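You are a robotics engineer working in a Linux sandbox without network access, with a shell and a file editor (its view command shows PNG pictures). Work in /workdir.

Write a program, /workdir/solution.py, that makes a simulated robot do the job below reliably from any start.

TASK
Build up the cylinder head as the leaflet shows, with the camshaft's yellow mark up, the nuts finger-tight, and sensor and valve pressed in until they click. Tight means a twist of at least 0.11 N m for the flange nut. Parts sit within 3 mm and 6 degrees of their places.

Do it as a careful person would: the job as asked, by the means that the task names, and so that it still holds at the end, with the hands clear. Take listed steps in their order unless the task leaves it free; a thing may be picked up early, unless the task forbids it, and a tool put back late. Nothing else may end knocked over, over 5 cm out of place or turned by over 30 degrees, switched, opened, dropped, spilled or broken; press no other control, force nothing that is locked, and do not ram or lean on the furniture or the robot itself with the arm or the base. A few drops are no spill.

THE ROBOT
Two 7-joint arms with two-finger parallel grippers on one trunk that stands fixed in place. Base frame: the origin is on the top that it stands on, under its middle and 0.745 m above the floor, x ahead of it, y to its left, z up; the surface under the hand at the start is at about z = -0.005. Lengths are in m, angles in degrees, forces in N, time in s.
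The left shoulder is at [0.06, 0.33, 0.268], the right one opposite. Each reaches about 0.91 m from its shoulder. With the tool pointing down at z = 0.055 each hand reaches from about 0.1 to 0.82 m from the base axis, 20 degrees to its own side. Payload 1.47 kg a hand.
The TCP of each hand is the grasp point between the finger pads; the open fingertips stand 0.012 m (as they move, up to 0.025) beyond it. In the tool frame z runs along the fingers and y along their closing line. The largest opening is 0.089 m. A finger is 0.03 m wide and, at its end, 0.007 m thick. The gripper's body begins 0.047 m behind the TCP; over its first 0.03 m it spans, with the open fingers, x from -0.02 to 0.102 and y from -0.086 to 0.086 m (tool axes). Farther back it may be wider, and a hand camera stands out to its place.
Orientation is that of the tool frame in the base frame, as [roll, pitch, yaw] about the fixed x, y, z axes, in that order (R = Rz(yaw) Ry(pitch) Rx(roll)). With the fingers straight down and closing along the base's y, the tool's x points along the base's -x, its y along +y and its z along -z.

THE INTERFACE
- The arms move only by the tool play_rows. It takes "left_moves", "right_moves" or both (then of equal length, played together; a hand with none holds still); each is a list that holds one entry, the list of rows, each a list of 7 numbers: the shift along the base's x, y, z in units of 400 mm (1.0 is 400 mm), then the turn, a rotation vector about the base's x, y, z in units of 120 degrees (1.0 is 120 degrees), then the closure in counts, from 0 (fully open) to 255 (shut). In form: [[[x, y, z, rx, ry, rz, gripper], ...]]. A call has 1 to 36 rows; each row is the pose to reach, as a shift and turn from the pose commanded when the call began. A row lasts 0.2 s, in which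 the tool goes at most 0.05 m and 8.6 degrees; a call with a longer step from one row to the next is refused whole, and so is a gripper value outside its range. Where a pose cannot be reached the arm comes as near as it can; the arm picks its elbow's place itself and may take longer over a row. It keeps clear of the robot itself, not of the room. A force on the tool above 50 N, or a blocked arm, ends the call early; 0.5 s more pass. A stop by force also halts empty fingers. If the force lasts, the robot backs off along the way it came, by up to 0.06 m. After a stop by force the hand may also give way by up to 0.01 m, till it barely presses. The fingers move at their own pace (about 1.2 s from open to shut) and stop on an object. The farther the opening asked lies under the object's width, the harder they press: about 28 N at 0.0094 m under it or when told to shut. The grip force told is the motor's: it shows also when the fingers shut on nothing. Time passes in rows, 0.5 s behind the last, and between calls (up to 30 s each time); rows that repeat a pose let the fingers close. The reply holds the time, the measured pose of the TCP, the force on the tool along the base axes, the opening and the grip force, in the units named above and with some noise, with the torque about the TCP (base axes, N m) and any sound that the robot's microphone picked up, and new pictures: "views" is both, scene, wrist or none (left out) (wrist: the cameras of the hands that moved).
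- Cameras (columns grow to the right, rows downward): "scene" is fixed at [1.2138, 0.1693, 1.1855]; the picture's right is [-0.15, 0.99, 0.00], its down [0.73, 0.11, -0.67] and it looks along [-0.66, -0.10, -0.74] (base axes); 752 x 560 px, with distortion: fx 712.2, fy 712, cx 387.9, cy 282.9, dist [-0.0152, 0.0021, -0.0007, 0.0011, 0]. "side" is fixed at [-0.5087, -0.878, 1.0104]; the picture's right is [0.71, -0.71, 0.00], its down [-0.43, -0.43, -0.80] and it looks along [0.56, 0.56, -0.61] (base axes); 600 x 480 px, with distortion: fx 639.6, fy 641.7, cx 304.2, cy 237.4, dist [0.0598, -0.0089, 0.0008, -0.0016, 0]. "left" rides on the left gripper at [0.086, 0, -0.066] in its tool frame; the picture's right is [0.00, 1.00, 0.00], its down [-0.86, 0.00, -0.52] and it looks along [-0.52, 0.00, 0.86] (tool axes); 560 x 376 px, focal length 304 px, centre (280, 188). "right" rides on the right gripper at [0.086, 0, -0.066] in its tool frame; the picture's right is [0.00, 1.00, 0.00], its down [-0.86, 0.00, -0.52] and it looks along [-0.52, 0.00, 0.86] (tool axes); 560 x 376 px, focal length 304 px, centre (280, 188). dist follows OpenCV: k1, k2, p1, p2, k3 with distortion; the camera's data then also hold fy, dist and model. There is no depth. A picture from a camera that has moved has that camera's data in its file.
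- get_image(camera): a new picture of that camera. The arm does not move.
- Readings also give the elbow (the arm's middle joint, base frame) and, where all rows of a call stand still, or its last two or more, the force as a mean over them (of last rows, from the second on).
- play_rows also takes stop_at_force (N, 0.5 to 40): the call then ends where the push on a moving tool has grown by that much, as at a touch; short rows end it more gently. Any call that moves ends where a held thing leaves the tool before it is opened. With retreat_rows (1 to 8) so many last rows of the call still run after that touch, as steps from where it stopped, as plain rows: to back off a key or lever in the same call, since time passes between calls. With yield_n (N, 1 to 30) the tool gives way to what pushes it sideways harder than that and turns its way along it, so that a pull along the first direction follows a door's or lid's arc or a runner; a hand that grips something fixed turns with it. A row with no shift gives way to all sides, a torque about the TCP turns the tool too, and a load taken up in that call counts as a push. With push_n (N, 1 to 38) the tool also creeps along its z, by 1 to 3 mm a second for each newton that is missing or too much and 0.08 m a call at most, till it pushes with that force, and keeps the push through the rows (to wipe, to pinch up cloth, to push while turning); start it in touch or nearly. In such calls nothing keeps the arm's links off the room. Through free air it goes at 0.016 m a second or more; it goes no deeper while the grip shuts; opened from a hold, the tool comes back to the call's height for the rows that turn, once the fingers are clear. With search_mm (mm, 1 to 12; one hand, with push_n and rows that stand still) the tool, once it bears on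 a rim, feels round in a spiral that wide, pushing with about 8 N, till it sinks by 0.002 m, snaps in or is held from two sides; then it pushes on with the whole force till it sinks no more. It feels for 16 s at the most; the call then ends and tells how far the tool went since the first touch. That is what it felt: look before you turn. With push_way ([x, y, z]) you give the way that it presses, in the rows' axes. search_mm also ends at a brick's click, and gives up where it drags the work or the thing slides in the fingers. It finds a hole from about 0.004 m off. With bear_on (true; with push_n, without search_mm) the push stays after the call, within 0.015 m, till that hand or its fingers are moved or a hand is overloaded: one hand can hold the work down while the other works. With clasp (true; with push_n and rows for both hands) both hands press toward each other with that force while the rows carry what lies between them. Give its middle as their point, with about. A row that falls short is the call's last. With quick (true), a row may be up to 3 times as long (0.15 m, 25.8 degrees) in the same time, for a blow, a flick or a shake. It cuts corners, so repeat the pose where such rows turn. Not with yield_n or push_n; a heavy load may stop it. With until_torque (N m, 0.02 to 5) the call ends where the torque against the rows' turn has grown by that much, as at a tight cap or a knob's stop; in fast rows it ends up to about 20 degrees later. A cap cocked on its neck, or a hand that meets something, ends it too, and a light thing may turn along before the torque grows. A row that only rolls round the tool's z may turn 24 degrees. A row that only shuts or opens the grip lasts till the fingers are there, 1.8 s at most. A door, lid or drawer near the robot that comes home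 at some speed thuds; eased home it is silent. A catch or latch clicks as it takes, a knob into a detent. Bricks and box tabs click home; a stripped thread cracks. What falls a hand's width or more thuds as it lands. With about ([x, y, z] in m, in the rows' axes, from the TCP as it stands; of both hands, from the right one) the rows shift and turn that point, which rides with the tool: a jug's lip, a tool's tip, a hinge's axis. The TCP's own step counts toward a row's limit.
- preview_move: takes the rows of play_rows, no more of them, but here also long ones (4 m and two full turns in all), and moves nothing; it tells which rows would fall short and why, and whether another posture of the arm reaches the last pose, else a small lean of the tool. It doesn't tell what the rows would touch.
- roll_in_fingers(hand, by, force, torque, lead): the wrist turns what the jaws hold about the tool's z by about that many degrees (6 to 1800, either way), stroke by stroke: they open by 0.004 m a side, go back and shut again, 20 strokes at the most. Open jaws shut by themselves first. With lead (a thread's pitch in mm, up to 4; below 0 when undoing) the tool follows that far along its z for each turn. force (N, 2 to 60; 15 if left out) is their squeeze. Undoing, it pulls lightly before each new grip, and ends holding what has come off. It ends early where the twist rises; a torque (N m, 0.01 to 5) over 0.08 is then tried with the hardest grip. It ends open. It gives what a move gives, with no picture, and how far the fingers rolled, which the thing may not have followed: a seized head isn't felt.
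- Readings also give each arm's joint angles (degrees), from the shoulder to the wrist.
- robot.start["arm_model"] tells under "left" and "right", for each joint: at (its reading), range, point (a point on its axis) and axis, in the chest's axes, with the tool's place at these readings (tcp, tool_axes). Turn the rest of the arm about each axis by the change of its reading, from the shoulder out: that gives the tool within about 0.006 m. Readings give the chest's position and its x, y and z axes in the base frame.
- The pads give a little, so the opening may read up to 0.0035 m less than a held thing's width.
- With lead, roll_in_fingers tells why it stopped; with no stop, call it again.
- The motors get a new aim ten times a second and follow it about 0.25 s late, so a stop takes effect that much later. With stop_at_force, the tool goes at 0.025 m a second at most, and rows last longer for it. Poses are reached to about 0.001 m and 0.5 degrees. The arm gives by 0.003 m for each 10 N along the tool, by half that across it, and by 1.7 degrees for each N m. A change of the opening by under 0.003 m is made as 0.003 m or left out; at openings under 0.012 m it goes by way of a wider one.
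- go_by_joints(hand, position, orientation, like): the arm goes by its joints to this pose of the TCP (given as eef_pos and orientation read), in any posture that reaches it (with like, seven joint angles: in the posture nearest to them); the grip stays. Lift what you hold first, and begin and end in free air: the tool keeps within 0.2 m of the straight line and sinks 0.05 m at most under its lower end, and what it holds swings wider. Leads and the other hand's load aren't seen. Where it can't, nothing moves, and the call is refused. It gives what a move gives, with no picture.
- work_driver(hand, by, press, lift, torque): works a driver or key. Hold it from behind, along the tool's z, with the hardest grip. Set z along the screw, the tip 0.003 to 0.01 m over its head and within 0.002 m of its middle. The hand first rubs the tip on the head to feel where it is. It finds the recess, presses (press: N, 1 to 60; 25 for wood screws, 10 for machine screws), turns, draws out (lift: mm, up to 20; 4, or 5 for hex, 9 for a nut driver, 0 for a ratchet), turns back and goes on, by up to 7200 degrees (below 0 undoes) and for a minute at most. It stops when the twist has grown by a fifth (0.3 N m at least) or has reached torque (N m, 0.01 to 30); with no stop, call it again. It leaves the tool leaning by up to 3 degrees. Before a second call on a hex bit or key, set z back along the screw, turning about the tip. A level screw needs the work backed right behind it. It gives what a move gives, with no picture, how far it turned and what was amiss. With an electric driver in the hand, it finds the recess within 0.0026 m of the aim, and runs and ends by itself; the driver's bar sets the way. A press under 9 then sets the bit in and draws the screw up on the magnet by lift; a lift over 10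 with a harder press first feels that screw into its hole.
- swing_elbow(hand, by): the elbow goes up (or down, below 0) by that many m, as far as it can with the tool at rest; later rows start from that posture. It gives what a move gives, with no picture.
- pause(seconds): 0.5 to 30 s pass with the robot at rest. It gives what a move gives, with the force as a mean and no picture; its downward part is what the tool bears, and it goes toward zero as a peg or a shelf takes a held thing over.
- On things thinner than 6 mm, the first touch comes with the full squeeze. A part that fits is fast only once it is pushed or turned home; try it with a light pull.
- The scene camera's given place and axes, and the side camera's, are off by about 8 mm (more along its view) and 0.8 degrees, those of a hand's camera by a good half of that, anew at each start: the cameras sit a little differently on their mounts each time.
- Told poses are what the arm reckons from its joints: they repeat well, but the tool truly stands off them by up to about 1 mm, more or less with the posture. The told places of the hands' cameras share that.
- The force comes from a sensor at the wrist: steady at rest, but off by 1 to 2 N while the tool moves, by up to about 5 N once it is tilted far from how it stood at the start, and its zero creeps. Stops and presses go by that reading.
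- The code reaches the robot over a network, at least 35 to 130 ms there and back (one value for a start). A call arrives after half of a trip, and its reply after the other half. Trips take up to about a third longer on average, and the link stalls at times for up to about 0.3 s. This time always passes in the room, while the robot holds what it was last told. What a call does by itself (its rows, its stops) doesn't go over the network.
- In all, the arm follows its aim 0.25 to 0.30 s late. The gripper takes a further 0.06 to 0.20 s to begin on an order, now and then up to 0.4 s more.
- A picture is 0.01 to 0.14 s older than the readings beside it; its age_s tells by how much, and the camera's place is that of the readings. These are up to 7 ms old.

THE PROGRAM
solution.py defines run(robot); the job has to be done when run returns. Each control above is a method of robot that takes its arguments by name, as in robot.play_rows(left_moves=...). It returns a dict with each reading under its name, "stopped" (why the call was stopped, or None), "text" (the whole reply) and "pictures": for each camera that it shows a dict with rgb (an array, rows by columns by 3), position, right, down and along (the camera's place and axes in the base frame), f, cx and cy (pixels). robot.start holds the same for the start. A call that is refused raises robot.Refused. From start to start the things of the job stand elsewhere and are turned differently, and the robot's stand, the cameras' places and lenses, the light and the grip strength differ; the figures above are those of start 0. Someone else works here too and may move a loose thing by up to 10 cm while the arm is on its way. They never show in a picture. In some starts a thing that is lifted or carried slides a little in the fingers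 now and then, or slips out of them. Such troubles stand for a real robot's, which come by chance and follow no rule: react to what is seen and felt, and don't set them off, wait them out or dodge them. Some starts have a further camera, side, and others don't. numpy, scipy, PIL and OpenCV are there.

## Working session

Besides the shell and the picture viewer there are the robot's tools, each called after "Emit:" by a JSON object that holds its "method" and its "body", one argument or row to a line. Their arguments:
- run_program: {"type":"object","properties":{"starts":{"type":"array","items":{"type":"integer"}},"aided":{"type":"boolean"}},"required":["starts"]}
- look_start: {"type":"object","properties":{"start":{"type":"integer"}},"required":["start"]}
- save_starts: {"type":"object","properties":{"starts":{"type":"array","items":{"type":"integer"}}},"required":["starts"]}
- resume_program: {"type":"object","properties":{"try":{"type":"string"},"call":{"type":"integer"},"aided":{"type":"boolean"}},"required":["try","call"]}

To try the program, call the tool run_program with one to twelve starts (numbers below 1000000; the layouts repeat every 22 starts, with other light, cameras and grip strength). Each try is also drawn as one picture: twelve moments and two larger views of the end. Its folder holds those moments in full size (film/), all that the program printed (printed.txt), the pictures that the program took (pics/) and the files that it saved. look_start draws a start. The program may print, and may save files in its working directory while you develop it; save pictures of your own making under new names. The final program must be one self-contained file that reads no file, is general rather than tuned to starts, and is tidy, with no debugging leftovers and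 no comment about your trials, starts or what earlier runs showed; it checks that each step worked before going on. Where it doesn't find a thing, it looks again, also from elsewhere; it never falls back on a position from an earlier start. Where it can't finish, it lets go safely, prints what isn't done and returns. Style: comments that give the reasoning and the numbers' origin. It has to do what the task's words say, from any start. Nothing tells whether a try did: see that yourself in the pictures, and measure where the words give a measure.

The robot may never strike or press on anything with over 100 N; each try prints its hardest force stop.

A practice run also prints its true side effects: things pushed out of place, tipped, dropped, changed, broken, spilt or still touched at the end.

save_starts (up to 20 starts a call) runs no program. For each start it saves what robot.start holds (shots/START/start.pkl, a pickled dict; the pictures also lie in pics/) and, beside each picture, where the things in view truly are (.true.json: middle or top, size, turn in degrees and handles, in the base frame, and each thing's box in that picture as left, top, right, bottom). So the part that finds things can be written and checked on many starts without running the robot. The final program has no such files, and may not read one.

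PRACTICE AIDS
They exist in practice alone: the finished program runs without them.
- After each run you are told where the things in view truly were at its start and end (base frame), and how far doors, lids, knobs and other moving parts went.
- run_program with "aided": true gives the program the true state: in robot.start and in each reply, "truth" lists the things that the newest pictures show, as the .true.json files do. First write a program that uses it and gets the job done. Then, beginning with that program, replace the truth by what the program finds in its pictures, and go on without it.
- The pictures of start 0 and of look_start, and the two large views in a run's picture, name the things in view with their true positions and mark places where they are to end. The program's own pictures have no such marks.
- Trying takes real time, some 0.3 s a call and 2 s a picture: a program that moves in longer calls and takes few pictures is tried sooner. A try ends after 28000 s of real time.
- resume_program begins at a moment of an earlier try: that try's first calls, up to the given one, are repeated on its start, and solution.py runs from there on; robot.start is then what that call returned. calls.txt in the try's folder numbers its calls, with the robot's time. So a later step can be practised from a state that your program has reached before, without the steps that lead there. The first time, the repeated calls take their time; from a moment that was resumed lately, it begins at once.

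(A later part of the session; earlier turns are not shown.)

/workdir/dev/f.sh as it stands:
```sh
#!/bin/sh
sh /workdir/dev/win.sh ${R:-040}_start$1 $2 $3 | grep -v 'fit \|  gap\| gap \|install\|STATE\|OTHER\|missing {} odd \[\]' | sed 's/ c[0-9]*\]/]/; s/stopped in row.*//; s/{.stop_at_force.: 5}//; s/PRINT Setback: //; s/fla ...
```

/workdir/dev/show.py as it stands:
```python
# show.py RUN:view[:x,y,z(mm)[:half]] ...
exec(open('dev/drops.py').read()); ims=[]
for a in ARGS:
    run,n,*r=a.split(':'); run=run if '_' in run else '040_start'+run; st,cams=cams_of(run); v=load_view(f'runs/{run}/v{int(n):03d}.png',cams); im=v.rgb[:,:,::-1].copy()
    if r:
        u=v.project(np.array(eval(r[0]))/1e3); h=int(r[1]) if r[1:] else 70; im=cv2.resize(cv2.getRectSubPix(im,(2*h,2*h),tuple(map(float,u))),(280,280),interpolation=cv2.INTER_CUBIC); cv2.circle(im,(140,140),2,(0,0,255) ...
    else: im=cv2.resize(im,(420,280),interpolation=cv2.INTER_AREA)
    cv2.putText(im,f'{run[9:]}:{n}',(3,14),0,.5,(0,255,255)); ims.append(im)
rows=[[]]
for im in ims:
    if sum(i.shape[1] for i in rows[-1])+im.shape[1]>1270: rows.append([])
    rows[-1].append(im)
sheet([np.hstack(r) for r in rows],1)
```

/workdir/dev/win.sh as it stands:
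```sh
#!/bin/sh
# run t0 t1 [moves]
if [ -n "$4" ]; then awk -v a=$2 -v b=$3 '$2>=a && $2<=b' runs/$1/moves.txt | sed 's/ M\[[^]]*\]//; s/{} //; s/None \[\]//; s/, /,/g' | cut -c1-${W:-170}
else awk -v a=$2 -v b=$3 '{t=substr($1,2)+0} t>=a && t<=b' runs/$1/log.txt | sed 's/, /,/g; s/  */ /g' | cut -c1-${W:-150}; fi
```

```bash
cd /workdir && grep -h -A3 "pick flange nut \[4[23][0-9].[0-9], -[78][0-9]" runs/0[23]*_start{14,36,58}/log.txt runs/040_start36/log.txt 2>/dev/null | cut -c1-130 | head -14;  R=043 sh dev/f.sh 33 2030 3010 | grep -v "roll_in\|play_rows\|brought\|refused" | grep -v "^\[2[2-4]" | cut -c1-125 | head -30; sed -n '/^class Room/,$p' src/20_shapes.py src/10_basics.py src/30_vision.py src/40_find.py | awk '/^class Room/{p=1} p&&/^(def|class) /&&!/Room/{exit} p' | head -50
```

```text
[1576 c623] pick flange nut [429.7, -79.5, -1.7] left yaw -71 lean -17 w 13.0 open 25.0
[1593 c629]    recognise flange nut v092 share 0.67 moved [0.2, -0.7, 0.0] 2.9 deg 
[1603 c637]    fit flange nut ['v093'] share 0.68 px 166 moved [-1.4, 3.7, -2.6] 0.8 deg
[1603 c637]    gap 0.0131
[2040] pick nut [485.2,-438.7,4.3] right yaw -113 lean 0 w 13.0 open 25.0
[2049] rec nut v194 tilt 0 true share 0.70 moved [-0.1,-1.3,0.0] 2.1 deg 
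[2069] go_by_joints {} z 225.7 F [-0.4,0.5,0.5] stopped (right hand): the held thing left the tool; the commanded pose h
[2069] the nut slipped out of the fingers.
[2069] search [564.9,-193.7,203.5]
[2094] CHANGE v185 v196 3 3 [456.6,-256.2,184.8] score 0.04 true [('n',[430.0,-139.0,175.0],0)]
[2146] INSPECT nut v203 4 [339.8,-136.1,104.9] tilt 95 true share 0.21 moved [-1.9,4.3,0.0] 29.6 deg 
[2169] INSPECT nut v207 4 [501.3,-250.8,6.4] tilt 95 true share 0.36 moved [0.0,-3.0,-0.0] 169.6 deg 
[2169] missing {} odd [('nut',[501.3,-250.8,6.4],np.float64(-0.1))]
[2169] pick nut [285.6,-490.7,4.3] right yaw 91 lean 0 w 13.0 open 25.0
[2180] rec nut v211 tilt 0 true share 0.69 moved [-0.2,0.2,0.0] 3.6 deg 
[2505] rec nut v228 tilt 0 true ([0.3,-0.6,-0.3],0) share 0.69 moved [-0.5,0.2,0.0] 4.0 deg 
[2599] pick nut [501.3,-250.8,6.4] right yaw 22 lean -6 w 13.9 open 25.9
[2612] rec nut v231 tilt 85 true share 0.28 moved [6.9,3.8,0.0] 163.3 deg 
[2612] the nut is not where it was seen.
[2612] search [508.3,-247.0,6.4]
[2654] INSPECT nut v236 4 [284.8,-191.8,6.4] tilt 95 true share 0.23 moved [3.0,3.8,0.0] 9.6 deg 
[2678] INSPECT nut v240 4 [281.5,-181.4,6.4] tilt 95 true share 0.20 moved [-3.9,-5.3,0.0] 0.9 deg 
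[2701] INSPECT nut v244 4 [264.5,-196.9,6.4] tilt 95 true share 0.16 moved [4.7,-9.2,0.0] 25.5 deg 
[2723] INSPECT nut v248 4 [258.8,-91.5,6.4] tilt 95 true share 0.26 moved [1.9,1.8,0.0] 18.5 deg 
[2723] missing {'nut': 1} odd []
[2750] CHANGE v185 v252 3 3 [456.6,-256.2,184.8] score 0.04 true [('n',[403.0,-310.0,175.0],0),('flange n',[430.0,-139.0
[2750] survey 
[2934] INSPECT nut v289 4 [238.6,-23.7,5.9] tilt 100 true share 0.26 moved [-4.4,5.1,-0.5] 100.6 deg 
[2973] INSPECT nut v293 4 [285.0,-201.5,6.4] tilt 95 true share 0.23 moved [-2.4,2.3,0.0] 9.8 deg 
[2998] INSPECT nut v297 4 [282.5,-193.2,6.4] tilt 95 true share 0.23 moved [-2.1,-2.7,0.0] 1.4 deg 
[2998] missing {'nut': 1} odd []
[2998] no nut was found.

class Room:
    """Whatever stands on the bench, as a map of heights: all is solid below its top."""

    REACHES = np.array([0, 1, 2, 4, 6, 9, 13, 18, 24, 31, 39])

    def __init__(self, floor, heights, things=()):
        self.floor, heights = floor, np.float32(np.where(heights > floor, heights, -1))
        for cloud in (cloud for thing in things for cloud in thing.clouds()):
            np.maximum(heights, cloud[:, 2].max(), heights, where=BENCH.cover([cloud]))
        # Layer k holds the highest point within REACHES[k] cells, in tenths of a mm to save memory.
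        self.layers = cv2.merge(list(itertools.accumulate(
            map(disc, np.diff(self.REACHES)), cv2.dilate, initial=np.int16(heights * 1e4))))
        self.aside = np.float32(np.r_[0, self.REACHES[:-1] + 1] * BENCH.cell)

    def from_things(self, points):
        """The distance of points from the nearest thing; at most 80 mm is told."""
        tops = self.layers[BENCH.index(points)] * np.float32(1e-4)
        above = np.maximum(np.float32(points[..., 2:]) - tops, 0)
        return np.sqrt((above**2 + self.aside**2).min(-1, initial=0.08**2))

    def clearance(self, points):
        return np.minimum(self.from_things(points), points[..., 2] - self.floor)


# ---------------------------------------------------------------------------- pictures
```

```bash
cd /workdir && timeout 100 python dev/show.py 043_start26:147 043_start26:149 043_start36:191 043_start36:193:440,-72,0:60 043_start25:$(ls runs/043_start25/v*.png | tail -1 | sed 's/.*v0*//; s/.png//') ; R=043 sh dev/f.sh 25 1340 1420 | cut -c1-120; R=043 sh dev/f.sh 37 900 1190 | cut -c1-120
```

```text
[1340] lay_down [346.9,553.2,30.9] yaw -2 lean -25
[1346] INJECT way camshaft [389.8,184.0,259.0]
[1347] play_rows {} z 274.3 F [0.2,0.6,1.4] heard: thud
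[1347] injected drop.
[1347] search [389.8,184.0,259.0]
[1361] CHANGE v148 v154 4 4 [424.8,168.4,178.1] score 0.09 true []
[1416] INSPECT camshaft v162 4 [616.7,270.2,15.0] tilt 88 true share 0.60 moved [-0.2,-0.9,1.5] 0.5 deg mark -9.4
[1416] no camshaft can be gripped.
[1416] PRINT GAVE UP camshaft

[906] rec camshaft v096 tilt 88 true share 0.54 moved [-0.1,-0.0,-0.5] 0.9 deg mark -0.9
[918] lay_down [513.9,236.1,30.4] yaw 90 lean -15
[928] INJECT way camshaft [349.0,-0.6,248.8]
[929] play_rows {} z 264.2 F [-0.3,0.1,-0.1] heard: thud
[929] injected drop.
[929] search [349.0,-0.6,248.8]
[945] CHANGE v092 v098 4 4 [289.0,8.8,106.3] score 0.66 true []
[981] missing {'camshaft': 1} odd []
[1021] CHANGE v092 v110 4 4 [289.0,8.8,106.3] score 0.64 true []
[1039] survey 
[1179] missing {'camshaft': 1} odd []
[1179] no camshaft was found.
```

View /workdir/v/m.png

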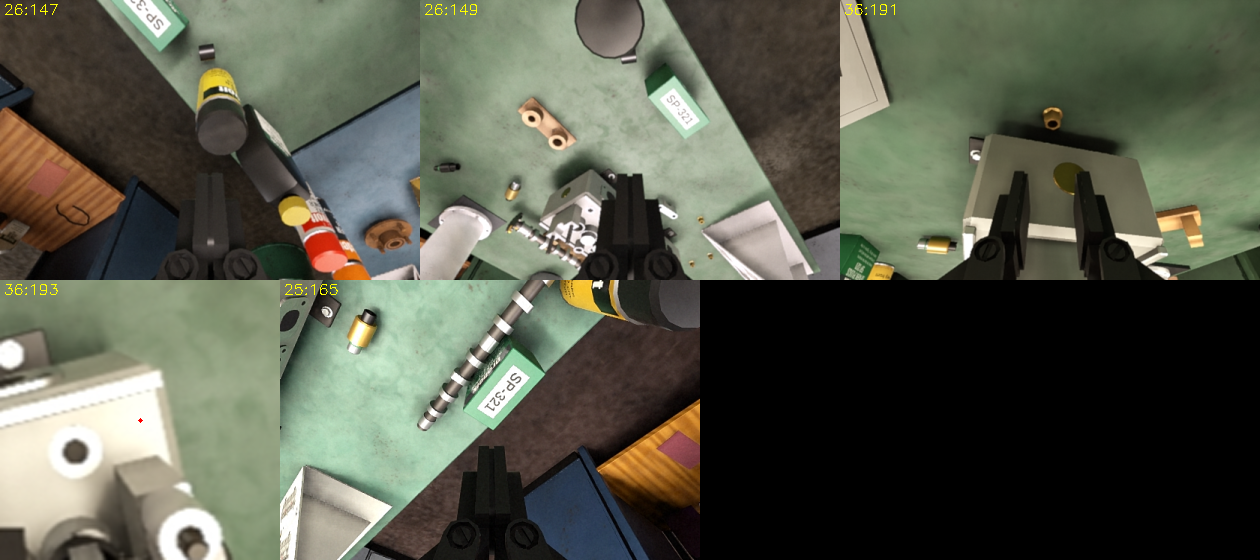

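```bash
cd /workdir; wc -l src/*.py; cat src/70_job.py
```

```text
   171 src/10_basics.py
   192 src/20_shapes.py
   164 src/25_hand.py
   173 src/30_vision.py
    79 src/35_fit.py
   141 src/40_find.py
   171 src/45_parts.py
   275 src/50_move.py
   152 src/60_grasps.py
   621 src/70_job.py
  2139 total
# ---------------------------------------------------------------------------- the job

# The leaflet's steps: each kind of part, and where its origin comes to lie in the head's frame.
LEAFLET = ([(INLET, (0, y, 12.5)) for y in INLET_BORES]
           + [(EXHAUST, (0, y, 12.5)) for y in EXHAUST_BORES]
           + [(CAMSHAFT, (0, 0, 41.5))]
           + [(CAP, (0, y, 55)) for y in BEARINGS]
           + [(NUT, (x, y, 74)) for x, y in STUDS]
           + [(SENSOR, (*SENSOR_BOSS, 29.1)), (VALVE, (*VALVE_BOSS, 34.3))])
# How far above its place a part meets the rim or stud, and how far it is at most once past it.
ENTRY = {INLET: (14.5, 7), EXHAUST: (14.5, 7), CAMSHAFT: (15, 3.5), CAP: (36, 6), NUT: (10, 9.2),
         VALVE: (17.4, 15), SENSOR: (18, 15.5)}


class Job:
    """The bench as far as it is known, and the work on it."""

    def __init__(self, robot):
        left, right = self.hands = Hand(robot, 'left'), Hand(robot, 'right')
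        left.other, right.other = right, left
        self.at_work = None
        self.head, self.seats, self.loose, self.fitted = None, [], [], []
        self.mistaken, self.barred, self.picked_at, self.as_it_was = [], [], None, None
        # Until the bench has been seen, anything up to the height of a bottle may stand anywhere.
        self.room = Room(0, np.full(BENCH.shape, 0.27))
        self.chance = np.random.default_rng(0)
        self.setbacks = 0

    # ---- what is where

    @property
    def floor(self):
        return self.head.at[2] - DECK * MM

    def things(self, without=None):
        return [thing for thing in (self.head, FEET, *self.loose, *self.fitted) if thing is not without]

    def map_room(self, without=None):
        """room has all that may be in the way; firm leaves out low clutter, whose outline is vague."""
        things = self.things(without)
        if self.missing()[CAMSHAFT] and not any(hand.load for hand in self.hands):
            # A camshaft that has gone missing may lie across the head and stick out from it.
            things.append(Thing(Shape([(box(250, 350), 0, 125)]), self.head.T))
        self.room, self.firm = (Room(self.floor, self.floor + np.maximum(clutter, self.leaflet), things)
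                                for clutter in (self.clutter, self.clutter * self.tall))

    def missing(self):
        return (Counter(seat.shape for seat in self.seats)
                - Counter(part.shape for part in self.loose + self.fitted))

    def use(self, hand):
        if self.at_work is hand.other:
            self.park(hand.other)
        self.at_work = hand

    def park(self, hand):
        """Pointing back over the aisle, an arm turns its shoulder's bulge away from the work."""
        hand.travel(hand.outstretched(155 * hand.arm.outward, 0.38), self.room)
        hand.resting, self.at_work = hand.joints, None

    def tour(self, hand, poses):
        """Pictures from those of the poses that the hand can get to."""
        self.use(hand)
        hand.open(0)
        views = []
        for T in poses:
            with contextlib.suppress(Failed):
                hand.travel(T, self.room)
                views.append(hand.look())
        return views

    def overview(self, hand):
        """Round the arm's own foot, then straight down on its side. On the left a second bench adjoins."""
        side, foot = hand.arm.outward, hand.arm.shoulder * [1, 1, 0]
        spots = np.array([(12, 6, 0), (24, 8, 0), (58, 10, 0), (38, 33, 0), (62, 33, 0), (58, 56, 0),
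                          (34, 56, 0)] + [(40, 82, 0), (15, 76, 0)] * bool(side > 0)) * [0.01, 0.01 * side, 0]
        return self.tour(hand, [looking_at(foot + placed(spin(UP, yaw), 0.09 * X), 0.47, yaw, 0)
                                for yaw in side * np.array([80, 15, -45])]
                         + [looking_at(spot, 0.46, heading(spot - foot), 31) for spot in spots])

    def round_the_head(self, hand):
        """Down along the head's walls, then at its deck from unlike angles, to calibrate on."""
        side = hand.arm.outward
        return self.tour(hand, [
            self.head.T @ looking_at((x, side * y, -0.01), 0.21, side * yaw, tilt)
            for x, y, yaw, tilt in ((0.06, 0.09, 0, 10), (0, 0.17, 80, 5), (-0.06, 0.09, -170, 10),
                                    (0, 0.09, -90, 0), (0, 0.09, -20, -15), (0, 0.09, 50, 55))])

    def survey(self):
        """Looks over the whole bench for the parts that are still to be fitted."""
        views = [view for hand in self.hands for view in self.overview(hand)]
        if not self.seats:
            for hand in self.hands:
                hand.camera.mount = np.zeros(6)
            head = find_head(views)
            if calibrate(views, head).total() < 12:
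                raise Failed('the cylinder head was not found')
            self.head = head
            self.map_clutter(views)
        views += [view for hand in self.hands[::-1] for view in self.round_the_head(hand)]
        if not self.seats:
            holes = calibrate(views, head)
            if min(holes[hand.camera] for hand in self.hands) < 10:
                raise Failed("the hands' cameras do not agree on where the head is")
            lying = spin(UP, 180) @ spin(X, 90)
            self.seats = [Thing(kind, head.T @ pose(np.multiply(place, MM))
                                @ (lying if kind is CAMSHAFT else pose())) for kind, place in LEAFLET]
        self.map_clutter(views)
        self.spot_parts(views, (-0.04, -0.74), (0.78, 0.96))

    def map_clutter(self, views):
        learn_colours(views, self.head)
        self.clutter, self.bench = carve(views, self.head, self.floor)
        self.clutter[grown(BENCH.cover([c for part in self.fitted for c in part.clouds()]), 10)] = 0
        for part in self.loose:
            self.single_out(part)
        self.leaflet = leaflet_in(self.clutter)
        self.clutter[self.leaflet > 0] = 0
        # Glossy things lose up to 10 mm of their outline to the bench that they mirror.
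        high = self.clutter * (self.clutter > 0.09)
        self.clutter = np.maximum(self.clutter, cv2.dilate(high, disc(4)))
        self.tall = grown(high > 0, 12)
        self.map_room()

    def single_out(self, part):
        """Takes a part out of the clutter, since its shape is known."""
        self.clutter[grown(BENCH.cover(part.clouds()), 5) & (self.clutter < 0.09)] = 0

    def guesses(self, views, low, high):
        """Evidence and pose for missing parts on the bench or the deck, the most promising first."""
        fixtures, wanted = [self.head, STAND, *self.fitted], self.missing()
        # A part may lie across the head's rails, which are only 5 mm high.
        deck, *others = [cloud for thing in self.things() for cloud in thing.clouds()
                         if cloud[:, 2].max() > self.floor + 0.006]
        deck, taken = BENCH.cover([deck]), BENCH.cover(others)
        levels = [(self.floor, deck | ~self.bench | (self.clutter * self.tall + self.leaflet > 0.045))]
        guesses = []
        for z, off_level in levels + [(self.head.at[2], ~deck)] * (self.picked_at is not None):
            if wanted[CAMSHAFT]:
                guesses += [(100 * share, shaft) for share, shaft in
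                            guess_camshaft(views, Grid(cell=0.003), z, fixtures) if share > 0.35]
            guesses += guess_parts(wanted, views, Grid(low, high), z, fixtures, taken | off_level)
        guesses.sort(key=lambda guess: -guess[0] / 3**sum(map(guess[1].is_like, self.mistaken)))
        return [guess for guess in guesses if guess[0] > 0.05]

    def spot_parts(self, views, low, high):
        """Adds to the loose parts those missing ones that the views show.

        What lies in an unusual way, or is sought after a setback, has to stand a close look.
        """
        found, rejected = np.zeros(BENCH.shape, bool), []
        for evidence, guess in self.guesses(views, low, high):
            if (not self.missing()[guess.shape] or found[BENCH.cover(guess.clouds())].mean() > 0.25
                    or any(map(guess.is_like, rejected))):
                continue
            part = copy.copy(guess)
            usual = part.shape is CAMSHAFT or lies_right(part)
            evident = evidence > 0.7 and usual and not self.setbacks
            if evident or (len(rejected) < 4 and self.inspect(part)):
                self.loose.append(part)
                self.single_out(part)
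                found |= BENCH.cover(part.clouds())
            elif len(rejected) < 4:
                rejected.append(guess)
        self.mistaken += rejected
        self.map_room()

    def portraits(self):
        """The whole head from four sides, always from the same places."""
        self.map_room()
        return self.tour(self.hands[0], [
            self.head.T @ looking_at((0, y, 0.03), 0.28, yaw, -5) @ pose(-0.05 * X)
            for y, yaw in ((0.09, 0), (-0.09, 0), (-0.09, 180), (0.09, 180))])

    def spot_on_head(self):
        """Among the bores and studs a fallen part may lie in any way, so it is found by the change."""
        views, count = self.as_it_was
        place, score = changed_place(views, self.portraits(), self.head, self.fitted[count:])
        views = self.close_ups(place) if score > 0.2 else []
        found = [tumbled(kind, place, views, self.things())
                 for kind in self.missing() if views and kind is not CAMSHAFT]
        best = likeliest(found)
        # The casting's own edges may bear out a part that would have to lie inside it.
        if best and best.share > 0.32 and self.firm.from_things(best.part.at + 0.008 * UP) > MM:
            self.loose.append(best.part)
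            self.map_room()

    def look_around(self, place, poses):
        """Pictures of a place, three if they can be had. Near a column, the hand leans in from outside."""
        def remoteness(hand):
            return length(hand.arm.shoulder - place) - 0.1 * (hand is self.at_work)

        self.map_room()
        away = min(((place - hand.arm.shoulder * share)[:2] for hand in self.hands for share in (0, 1)),
                   key=length)
        views = []
        for hand, lean in itertools.product(sorted(self.hands, key=remoteness), (0, 20, 35)):
            if len(views) < 3:
                views += self.tour(hand, pose(place) @ spin(UP, heading(away)) @ spin(Y, lean) @ poses)
        return views

    def close_ups(self, place):
        return self.look_around(place, [looking_at((0, 0, 0), 0.17, yaw, 0) @ pose(-0.015 * X)
                                        for yaw in (-135, -45, 45, 135)])

    def inspect(self, part):
        """Looks at a part from all round to learn how it lies; returns whether it is there at all."""
        views = self.close_ups(part.at)
        return bool(views) and self.refit(part, views, thorough=True) > 0.34

    def refit(self, part, views, thorough=False):
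        share = recognise(part, views, self.things(part), thorough)
        # Pictures give the camshaft's height to 3 mm. Flat on the bench, it is known better.
        above = part.at[2] - self.floor - LYING
        part.T = raised(part.T, -above * (part.shape is CAMSHAFT and above < 0.003))
        return share

    def search(self, place):
        """Looks for a part that went missing near a place."""
        if place[2] > self.head.at[2]:
            self.spot_on_head()
        if self.missing():
            poses = [looking_at(spot, 0.36, 0, 20) for spot in level(ring(0.09, corners=4), 0)]
            views = self.look_around(place * [1, 1, 0], poses)
            self.spot_parts(views, place[:2] - 0.25, place[:2] + 0.25)

    # ---- choosing how to reach

    def crowding(self, option):
        """The cost of how near the hand comes to things; infinite where it would meet one."""
        shell = skin(round(option.opening, 3), 0.004)
        points = placed(option.T, shell)
        # Only the fingers may come really close.
        firm = self.firm.from_things(points) - 0.003 * (shell[:, 2] < -0.02)
        barred = any(length((T - option.T)[:3, 3]) < 0.015 and abs(T[:, 1] @ option.T[:, 1]) > 0.93
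                     for T in self.barred)
        if barred or firm.min() < 0.5 * MM or points[:, 2].min() < self.floor + 1.5 * MM:
            return np.inf
        return (3 * np.maximum(1 - firm / 0.006, 0)
                + np.maximum(1 - self.room.from_things(points) / 0.004, 0)).sum()

    def choices(self, options, hands, part=None, load=None):
        """Yields the hands and options that will do, best first, weighing no more than it must.

        The options take up a part, or bring a load, or are for the empty hand.
        After a setback, chance is mixed in, so that the same choice is not made over and over.
        """
        def costs(hand, option):
            far = max(length((option.T[:3, 3] - hand.arm.shoulder)[:2]) - 0.5, 0)
            yield (option.cost + 300 * far + 25 * (hand.other is self.at_work)
                   + self.chance.uniform(0, 40 * (self.setbacks % 6)))
            yield self.crowding(option)
            hand = hand.holding(part.seen_from(option.T) if part else load)
            yield hand.posture(option.T, self.room)[1]
            yield np.inf if hand.stance(option.T, self.room) is None else 0

        queue = [(0, number, costs(*choice), choice)
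                 for number, choice in enumerate(itertools.product(hands, options))]
        while queue and queue[0][0] < np.inf:
            cost, number, rest, choice = heapq.heappop(queue)
            more = next(rest, None)
            if more is None:
                yield choice
            else:
                heapq.heappush(queue, (cost + more, number, rest, choice))

    def way_into(self, seat, hand, load, width):
        """The best tool pose that has a load in its seat, or None."""
        turns = np.arange(-180, 180, 180 if seat.shape is CAP else 15)
        tools = [seat.T @ spin(UP, angle) @ inverse(load.T) for angle in turns]
        # Where the hand cannot lean enough to get the mark up, it gets it as near as it can.
        options = [Option(T, width + 0.007, 20 * abs(angle) * (seat.shape is CAMSHAFT))
                   for T, angle in zip(tools, turns) if abs(T[2, 1]) < 0.75 and T[2, 2] < 0]
        return next((option.T for _, option in self.choices(options, [hand], load=load)), None)

    def way_to_fit(self, part, seat):
        """A hand and grasp that get a part straight into the seat, or None."""
        for hand, grasp in itertools.islice(self.choices(fitting_grasps(part), self.hands, part), 12):
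            if self.way_into(seat, hand, part.seen_from(grasp.T), grasp.width) is not None:
                return hand, grasp
        return None

    def ways_up(self, part, turn_over):
< truncated lines 296-327 >
...h[BENCH.index(placed(T, held))].all()
                       and distance_to(placed(T, held), *TRUNK).min() > 0.09]
            for _, option in itertools.islice(self.choices(options, [hand], load=load), 3):
                yield option.T

    # ---- handling

    def hover(self, hand, T):
        """Brings the hand over a pose, in the posture that it will need down there."""
        self.map_room()
        self.use(hand)
        if length((hand.T - T)[:2, 3]) > 0.003 or degrees_apart(hand.T, T) > 3:
            stance = hand.stance(T, self.room, 0.03 if hand.load else HOVER)
            hand.travel(raised(T, HOVER), self.room, stance)

    def reach_down(self, hand, T):
        """Goes down to a pose, or to a touch within 4 mm of it; returns the pose that it took."""
        short = hand.lower(T, 0.005)
        if short > 0.004:
            hand.withdraw()
            raise Failed('something is in the way of the hand')
        T = raised(T, short * (short > 0.002))
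        hand.move(T)
        return T

    def aim(self, part, hand, grasp):
        """Looks at a part from over the grasp; returns the tool pose for it as it then lies."""
        hand.open(grasp.opening)
        self.hover(hand, grasp.T)
        self.reach_down(hand, raised(grasp.T, HOVER))
        grip = inverse(part.T) @ grasp.T
        if self.refit(part, [hand.look()]) < (0.28 if self.setbacks else 0.36):
            self.forget(part, f'the {part.shape.name} is not where it was seen')
        T = part.T @ grip
        self.map_room(without=part)
        # In a tight spot the planned pose is kept, if it is off by no more than fits scatter.
        as_planned = length(placed(T - grasp.T, 0.02 * UP)) < 0.002 and degrees_apart(T, grasp.T) < 10
        for T in [T] + [grasp.T] * bool(as_planned):
            if degrees_apart(T, grasp.T) < 45 and self.crowding(grasp._replace(T=T)) < np.inf:
                return T
        raise Failed(f'the {part.shape.name} lies otherwise than it seemed')

    def pick(self, part, hand, grasp):
        T = self.aim(part, hand, grasp)
        hand.move(raised(drawn_out(T), 0.05))
        # Should the fingers come down on something, this grasp is not tried again.
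        self.barred.append(T)
        hand.lower(drawn_out(T), 0.005)
        T = self.reach_down(hand, T)
        self.barred.pop()
        hand.open(0)
        if part.shape is CAMSHAFT and grasp.width > 0.03:
            self.square_up(hand, T, part)
        if not -0.003 < hand.gap - grasp.width < (0.002 if is_round(part) else 0.005):
            self.let_go(hand, grasp.opening)
            self.forget(part, f'the fingers did not meet the {part.shape.name} as expected')
        self.loose.remove(part)
        hand.load, self.picked_at = part.seen_from(T), hand.T
        # The heaviest part, the camshaft, weighs 7 N. One that only snags is free at the second go.
        if all(hand.feel(raised(self.picked_at, 0.04), stop_at_force=18) for _ in range(2)):
            self.let_go(hand, grasp.opening)
            self.forget(part, f'what looked like a {part.shape.name} does not come up')
        self.check_load(hand)

    def forget(self, part, why):
        self.loose = [each for each in self.loose if each is not part]
        self.mistaken.append(part)
        raise Lost(why, part.at)

    def square_up(self, hand, T, shaft):
        """Rolls the grip about the camshaft until both lobes bear.

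        The jaws then close to 30.4 mm; each degree off, to either side, adds 0.18 mm.
        """
        angle, way = 0, 1
        for _ in range(5):
            gap = hand.gap
            if not 0.03055 < gap < 0.035:
                break
            angle += way * min((gap - 0.0303) / (0.18 * MM), 7)
            hand.open(0.038)
            hand.move(shaft.T @ spin(UP, angle) @ inverse(shaft.T) @ T)
            hand.open(0)
            way *= 1 if hand.gap < gap else -1

    def check_load(self, hand):
        """A slide of 3 mm is made up for by feel, and so is a turn that moves the ends by as much."""
        part, (x, y, z) = hand.held, hand.T[:3, :3].T
        twists = np.r_[np.c_[[3 * x, y, 3 * z], np.zeros((3, 3))] * MM,
                       freedom(turns=[(y, 2 if part.shape is CAMSHAFT else 5)])]
        if fit(part, [hand.look()], twists)[0] < 0.33:
            raise Failed(f'the {part.shape.name} has shifted in the fingers')

    def let_go(self, hand, opening):
        hand.open(opening)
        # The part is down, whether or not the hand gets all the way up just now.
        with contextlib.suppress(Failed):
            hand.withdraw()

    def lay_down(self, hand, T):
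        self.hover(hand, T)
        hand.lower(raised(T, 0.006), 0.005)
        # A cap that has swung round in the jaws touches down up to 33 mm early.
        if hand.lower(T, 0.002) > 0.035:
            hand.move(raised(hand.T, HOVER))
            raise Failed('the place to lay the part down is not free')
        part = Thing(hand.load.shape, T @ hand.load.T)
        self.loose.insert(0, part)
        self.let_go(hand, hand.gap + 0.008)
        height = placed(part.T, part.shape.corners)[:, 2].min() - self.floor
        part.T = raised(part.T, -height * (height < 0.015))
        if not self.inspect(part):
            self.forget(part, f'the {part.shape.name} did not stay where it was laid')

    def shift(self, parts, seat):
        """Moves one of the parts to where it can be taken better, turning it over if need be."""
        for turn_over, part in itertools.product((True, False), parts):
            if turn_over and lies_right(part):
                continue
            self.map_room(without=part)
            for hand, grasp in self.ways_up(part, turn_over):
                best = None
                for T in itertools.islice(self.ways_down(part, hand, grasp, seat, turn_over), 24):
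                    good = self.leads_on(Thing(part.shape, T @ inverse(grasp.T) @ part.T), seat)
                    best = T if good or best is None else best
                    if good:
                        break
                if best is not None:
                    self.pick(part, hand, grasp)
                    return self.lay_down(hand, best)
        # The next attempt goes nearer to the robot itself, and leaves it to the controller to object.
        for hand in self.hands:
            hand.wariness = max(hand.wariness - 0.003, -0.008)
        raise Failed(f'no {seat.shape.name} can be gripped')

    def fetch(self, seat):
        """Takes a part for the seat in hand, and returns that hand."""
        for seek in (self.spot_on_head, self.survey):
            if not any(part.shape is seat.shape for part in self.loose):
                seek()
        for _ in range(5):
            parts = [part for part in self.loose if part.shape is seat.shape]
            if not parts:
                raise Failed(f'no {seat.shape.name} was found')
            # One that has fallen on the head comes first, or it would be in the way of the others.
            parts = [part for part in parts if part.at[2] > self.head.at[2]] or parts
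            for part in parts:
                self.map_room(without=part)
                way = self.way_to_fit(part, seat)
                if way:
                    self.pick(part, *way)
                    return way[0]
            self.shift(parts, seat)
        raise Failed(f'the {seat.shape.name} would not lie as it must')

    # ---- fitting

    def bring(self, seat, hand):
        """Takes the load to its seat and lowers it past the rim or onto the stud."""
        T = self.way_into(seat, hand, hand.load, hand.gap)
        if T is None:
            raise Failed('the place cannot be reached with this grip')
        self.hover(hand, T)
        self.check_load(hand)
        rim, past = np.multiply(ENTRY[seat.shape], MM)
        self.reach_down(hand, raised(T, rim + 0.007))
        if hand.lower(raised(T, -0.002), 0.002) - 0.002 > past:
            felt = hand.feel(hand.T, push_n=7, search_mm=4, push_way=[0, 0, -1])
            # A nut sinks too little to tell by its height, but the stud's tip holds it all round.
            if (hand.T - T)[2, 3] > past + 0.002 * (seat.shape is NUT and 'two sides' in felt):
                hand.move(raised(hand.T, HOVER), 0.015)
                raise Failed(f'the {seat.shape.name} did not go in')
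        return T

    def tighten(self, hand, T):
        """Centres a nut on the stud's tip and leans on it with 2 N so that it catches; then runs it down."""
        # The tip has drawn the hand aside. Once lifted, it springs back and must be sent there again.
        for centred in [raised(hand.T, 0.002)] * 2:
            hand.move(centred)
        hand.press(4, 0.006)
        hand.feel(raised(hand.T, -0.0007))
        hand.load, touched = None, hand.T
        for _ in range(7):
            # M8 has a lead of 1.25 mm; the torque is well over the 0.11 N m that is asked.
            hand.call('roll_in_fingers', hand=hand.side, by=1000, lead=1.25, torque=0.2)
            tight = 'rose to the torque' in hand.reply['text']
            if tight or hand.gap < 0.012 or (hand.T - T)[2, 3] < -0.003:
                break
        # From the stud's tip to the cap it is 8 mm.
        seated = tight and (touched - hand.T)[2, 3] > 0.005
        self.let_go(hand, hand.gap)
        if not seated:
            raise Lost('the nut did not run down tight', T[:3, 3])

    def click_home(self, seat):
        """Presses on a plug's top with shut fingers: in the grip it would slide before it clicks."""
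        top = seat.at + seat.shape.corners[:, 2].max() * UP
        options = [Option(pose(top) @ pointing_down(yaw, tilt) @ pose(-fingertip(0) * UP), 0, 9 * abs(tilt))
                   for yaw in range(0, 360, 15) for tilt in (0, 8, -8)]
        self.map_room(without=seat)
        hand, option = next(self.choices(options, self.hands), (None, None))
        if not hand:
            raise Failed(f'the top of the {seat.shape.name} cannot be reached')
        hand.open(0)
        self.hover(hand, option.T)
        self.reach_down(hand, raised(option.T, 0.020))
        hand.lower(raised(option.T, -0.005), 0.002)
        # A push fit takes up to 35 N. Until it clicks, it stands 3 mm proud.
        hand.press(41, (hand.T - option.T)[2, 3] + 0.005)
        above = (hand.T - option.T)[2, 3]
        hand.move(raised(hand.T, HOVER))
        if above < -0.004:
            self.fitted.remove(seat)
            raise Lost(f'the {seat.shape.name} is not in its boss', seat.at)
        if not hand.clicked and above > 0.0015:
            raise Failed(f'the {seat.shape.name} did not click')

    def check_camshaft(self, seat):
        """Looks at the sprocket's inner face, where the yellow mark runs from the shaft to the teeth."""
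        poses = [self.head.T @ looking_at((0, 0.17, 0.05), 0.16, yaw, -5) for yaw in (-90, -60, -120)]
        views = next(filter(None, (self.tour(self.hands[0], [T]) for T in poses)), None)
        if not views:
            raise Failed('the yellow mark cannot be looked at')
        shaft, angles = Thing(CAMSHAFT, seat.T), np.arange(-60, 61)
        share = fit(shaft, views, freedom(0.005), self.things(seat))[0]
        face = placed(shaft.T @ spin(UP, angles), np.array([(0, r, 194) for r in range(19, 24)]) * MM)
        yellow = (views[0].sample(views[0].project(face)) - views[0].camera.grey)[..., 2].mean(1) > 0.5
        off = np.median(angles[yellow]) if yellow.any() else 0
        if share < 0.36 or length(shaft.at - seat.at) > 0.003 or not yellow.any() or abs(off) > 5:
            self.fitted.remove(seat)
            self.loose.append(Thing(CAMSHAFT, shaft.T @ spin(UP, off)))
            raise Failed('the camshaft does not lie in its bearings with the mark up')

    def put_back(self):
        """Lays down what a failed attempt has left in a hand, so that it is gripped afresh."""
        for hand in self.hands:
            if hand.load:
                self.map_room()
                part, grasp = Thing(hand.load.shape, self.picked_at @ hand.load.T), self.picked_at
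                spots = self.ways_down(part, hand, Option(grasp, 0, 0, hand.gap), part, False)
                unmoved = length((hand.T - grasp)[:2, 3]) < 0.003 and self.setbacks < 6
                self.lay_down(hand, grasp if unmoved else next(spots, grasp))

    def install(self, seat):
        self.put_back()
        if not self.as_it_was or self.seats[self.as_it_was[1]].shape is not seat.shape:
            self.as_it_was = self.portraits(), len(self.fitted)
        if seat not in self.fitted:
            hand = self.fetch(seat)
            hand.clicked = hand.other.clicked = False
            T = self.bring(seat, hand)
            if seat.shape is NUT:
                self.tighten(hand, T)
            else:
                # A plug stands by itself only once its sealing ring is in; the grip holds 25 N.
                depth = (hand.T - T)[2, 3] - 0.003
                hand.press(*((24, depth) if seat.shape in PLUGS else (2, 0.002)))
                self.let_go(hand, hand.gap + 0.007)
            self.fitted.append(seat)
            self.map_room()
        if seat.shape in PLUGS and not self.hands[0].clicked:
            self.click_home(seat)
        elif seat.shape is CAMSHAFT:
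            self.check_camshaft(seat)

    def persist(self, step, *arguments, attempts=24):
        """Tries a step until it works; returns whether it did."""
        lost, self.barred = None, []
        for hand in self.hands:
            hand.wariness = 0
        for self.setbacks in range(attempts):
            try:
                if lost is not None:
                    self.search(lost)
                step(*arguments)
                return True
            except (Failed, self.hands[0].robot.Refused) as trouble:
                print(f'Setback: {trouble.args[0]}.')
                lost = trouble.args[1] if isinstance(trouble, Lost) else None
        return False

    def begin(self):
        for hand in self.hands:
            self.park(hand)
        self.survey()

    def finish(self):
        """Leaves the hands empty and clear. A load that has no way back is set down where it is."""
        for hand in self.hands:
            if hand.load and self.setbacks > 6:
                hand.lower(raised(hand.T, self.floor - hand.held.at[2]), 0.005)
                self.let_go(hand, hand.gap + 0.008)
        self.put_back()
        if self.at_work:
            self.park(self.at_work)


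def run(robot):
    job, done = Job(robot), 0
    if job.persist(job.begin, attempts=3):
        # A later step would cover up an earlier one, so the work ends at the first that fails.
        while done < len(LEAFLET) and job.persist(job.install, job.seats[done]):
            done += 1
    job.persist(job.finish)
    left = Counter(kind.name for kind, _ in LEAFLET[done:])
    print('Not done: ' + ', '.join(f'{count} x {name}' for name, count in left.items()) if left
          else 'The cylinder head is built up.')
```

```bash
cd /workdir; cat src/60_grasps.py; cat dev/build.sh
```

```text
# ---------------------------------------------------------------------------- ways to hold a part

# A tool pose that is on offer, how wide the jaws are open there, and what speaks against it.
# Costs are on the scale of Arm.strain. The width is that of the part between the jaws.
Option = namedtuple('Option', 'T opening cost width', defaults=(0, 0))


def openings(T, width, cost):
    return [Option(T, width + spare, cost + more, width) for spare, more in ((0.012, 0), (0.007, 30))]


def grasps(point, width, yaw, tilt, below, cost, aside=0.0, roll=0):
    """Options with a point between the pads and the fingers' lowest corner so far below it."""
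    sine, cosine = np.sin(np.radians(abs(tilt))), np.cos(np.radians(tilt))
    # A tilted finger holds by its corner, unless its middle reaches 5 mm past the point.
    inset = np.clip((below - 0.005 * cosine) / (sine + 1e-9), below / (sine + cosine), 0.0155)
    inside = (aside - np.sign(tilt) * (0.0155 - inset), 0,
              fingertip(width) - (below - inset * sine) / cosine)
    return openings(pose(point) @ pointing_down(yaw, tilt, roll) @ inverse(pose(inside)), width, cost)


def jaw_yaws(part, spans):
    """The tool yaws at which the jaws close along one of the level spans, each with its width."""
    spans = [(part.T[:3, :3] @ direction, width) for direction, width in spans]
    return [(heading(direction) + side, width)
            for direction, width in spans for side in (90, -90) if abs(direction[2]) < 0.2]


def lies_right(part):
    if part.shape is CAMSHAFT:
        return abs(mark_angle(part)) < 15
    return abs(part.T[2, 2] - part.shape.rests[0][2, 2]) < 0.2


def mark_angle(shaft):
    return np.degrees(angle_about(shaft.T[:3, 2], UP, shaft.T[:3, 1]))


def fitting_grasps(part):
    """The ways to take a part that leave it free to go into its place."""
    kind, found = part.shape, []
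    if kind is CAMSHAFT:
        # The pads bear on the lobes at 30 and 65 mm, since on a single lobe the shaft would
        # pivot. The two are equally wide only when the fingers point along the mark.
        for side in (1, -1):
            found += grasps(placed(part.T, 0.0475 * UP), 0.031, heading(side * part.T[:3, 2]), 0,
                            0.014, 0, roll=side * mark_angle(part))
    elif kind in PLUGS and abs(part.T[2, 2]) < 0.5:
        # Taken at 45 degrees as it lies, it is held at 45 degrees when upright. The grip is
        # toward the connector, so that the fingers' other corner stays short of the boss.
        width, back = kind.spans[0][1], 0.003 if kind is VALVE else 0.007
        for tilt in (45, 35, 55):
            found += grasps(placed(part.T, back * UP), width, heading(-part.T[:3, 2]), tilt,
                            width / 2 - 0.0025, 3 * abs(tilt - 45))
    elif kind is NUT and lies_right(part):
        for yaw, width in jaw_yaws(part, kind.spans[:3]):
            found += grasps(part.at, width, yaw, 0, 0.0025, 0)
    elif lies_right(part):
        # A seated tappet stands 11.5 mm proud of its bore, so only the top 10 mm are held.
        spans = kind.spans[:1] if kind is CAP else kind.spans
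        for (yaw, width), aside in itertools.product(jaw_yaws(part, spans), (0, 0.006, -0.006)):
            found += grasps(part.at + 0.010 * UP, width, yaw, 0, 0.007, 40 * bool(aside), aside)
    return found


def journal_grasps(shaft):
    """The middle journal is round, and near enough to the camshaft's centre of gravity."""
    found = []
    for side, tilt, roll in itertools.product((1, -1), (0, 8, -8), range(-40, 41, 5)):
        # The farther the hand rolls, the sooner its lower finger meets the bench.
        below = np.interp(abs(roll), (20, 40), (0.010, 0.005))
        if not tilt or below > 0.009:
            found += grasps(placed(shaft.T, 0.004 * UP), 0.0228, heading(side * shaft.T[:3, 2]),
                            tilt, below, 8 * abs(tilt) + abs(roll), roll=roll)
    return found


def handling_grasps(part, wall, chance):
    """The ways to take a part just to lay it down again. Beside a wall the jaws must close along it."""
    if part.shape is CAMSHAFT:
        return journal_grasps(part)
    surface, found = placed(part.T, part.shape.surface), []
    foot = np.r_[surface[:, :2].mean(0), surface[:, 2].min()]
    yaws = [wall + 15 * k for k in range(24)]
    yaws += [yaw for yaw, _ in jaw_yaws(part, part.shape.spans) if not is_round(part)]
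    tilts = (0, 8, -8, 14, -14, 20, -20, 30, -30, 42, -42, 53, -53, 64)
    for yaw, tilt, aside, height in itertools.product(yaws, tilts, range(-21, 22, 3), (2, 8, 16)):
        # In a tight corner the only grasp may lie between these steps.
        tilt, aside = (tilt, aside) + chance.uniform(-1, 1, 2) * (3, 1.5) * bool(tilt)
        corner = 15.5 * np.sin(np.radians(abs(tilt)))
        tips = (pose(foot) @ spin(UP, yaw) @ pose(np.array([aside, 0, height + corner]) * MM)
                @ pointing_down(0, tilt))
        found += pinch(part, tips, abs(tilt))
    return found


def pinch(part, tips, cost):
    """Options with the middle of the fingers' ends at a pose, if the part can be held that way."""
    def depth(points):
        return np.minimum(0.0155 - abs(points[..., 0]), -points[..., 2])

    inside = inverse(tips) @ part.T
    surface = placed(inside, part.shape.surface)
    near, between, firmly = (surface[depth(surface) > margin] for margin in (-0.002, 0, 0.002))
    # The pads must bear with their faces: their edges would squeeze the part out.
    if len(firmly) < 6 or np.ptp(between[:, 1]) > np.ptp(firmly[:, 1]) + 0.3 * MM:
        return []
    a, b = (firmly[abs(firmly[:, 1] - end(firmly[:, 1])) < 0.3 * MM].mean(0) for end in (np.min, np.max))
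    width, skew = (b - a)[1], length((b - a)[::2])
    if skew > 0.45 * width:
        return []
    cost += 10000 * skew + 8000 * max(0.006 - depth(inside[:3, 3]), 0) + 40 * (width > 0.04)
    # A finger that only just passes something, to bear on a ledge behind it, is likely to miss.
    cost += 150 * (np.ptp(near[:, 1]) > width + 0.006)
    return openings(tips @ pose((0, (a + b)[1] / 2, -fingertip(width))), width, cost)


def ways_to_lie(part, tool, turn_over):
    """How a part may be turned to be laid down: much as it lies, or a quarter turn nearer to right."""
    rests, T, lies = part.shape.rests, pose(R=part.T[:3, :3]), []
    if part.shape is CAMSHAFT:
        # The hand can lean enough to turn it by 70 degrees. Forward, that takes it over each lobe's
        # nose, 45 degrees from where it rests. The other way it would roll back.
        off = mark_angle(part)
        return [spin(X, 88) @ spin(UP, off + (70 if abs(off) > 70 else -off) * turn_over)]
    rest = min(rests, key=lambda rest: abs(rest - T)[2, 2])
    if turn_over:
        rest = next(other for other in rests if abs(other - rest)[2, 2] < 1.5)
    rolls = spin(UP, np.arange(0, 360, 180 if part.shape is CAP else 3))
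    # A nut is too low to be held through a quarter turn, but past 48 degrees it topples by itself.
    most = turn_over * (65 if part.shape is NUT else 90)
    for turned in spin(tool[:3, 1], sorted({0, -most, most})) @ T:
        top = max(placed(turned @ rolls, rest[2:3, :3])[:, 0], key=lambda way: way[2])
        if top[2] > 0.72:
            remainder = np.arccos(min(top[2], 1)) * (part.shape is not NUT)
            lies.append(pose(R=turn(unit(np.cross(top, UP)), remainder)) @ turned)
    return lies


def layings(part, grasp, turn_over):
    """Tool poses that lay a part on the floor of their frame, once it is held by a grasp."""
    shell, found = skin(round(grasp.width + 0.012, 3), 0.012), []
    for lie in ways_to_lie(part, grasp.T, turn_over):
        height = LYING if part.shape is CAMSHAFT else -placed(lie, part.shape.corners)[:, 2].min()
        T = raised(lie, height) @ inverse(part.T) @ grasp.T
        # Where the fingers reach the bench first, the part falls the rest. The camshaft would roll.
        fall = max(0.002 - placed(T, shell)[:, 2].min(), 0)
        if fall < (MM if part.shape is CAMSHAFT else 0.005):
            found.append(raised(T, fall))
    return found


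#!/bin/sh
cd /workdir && cat src/[0-9]*.py dev/wrap.py $1 > solution.py && python -c "import solution" && wc -l solution.py
```

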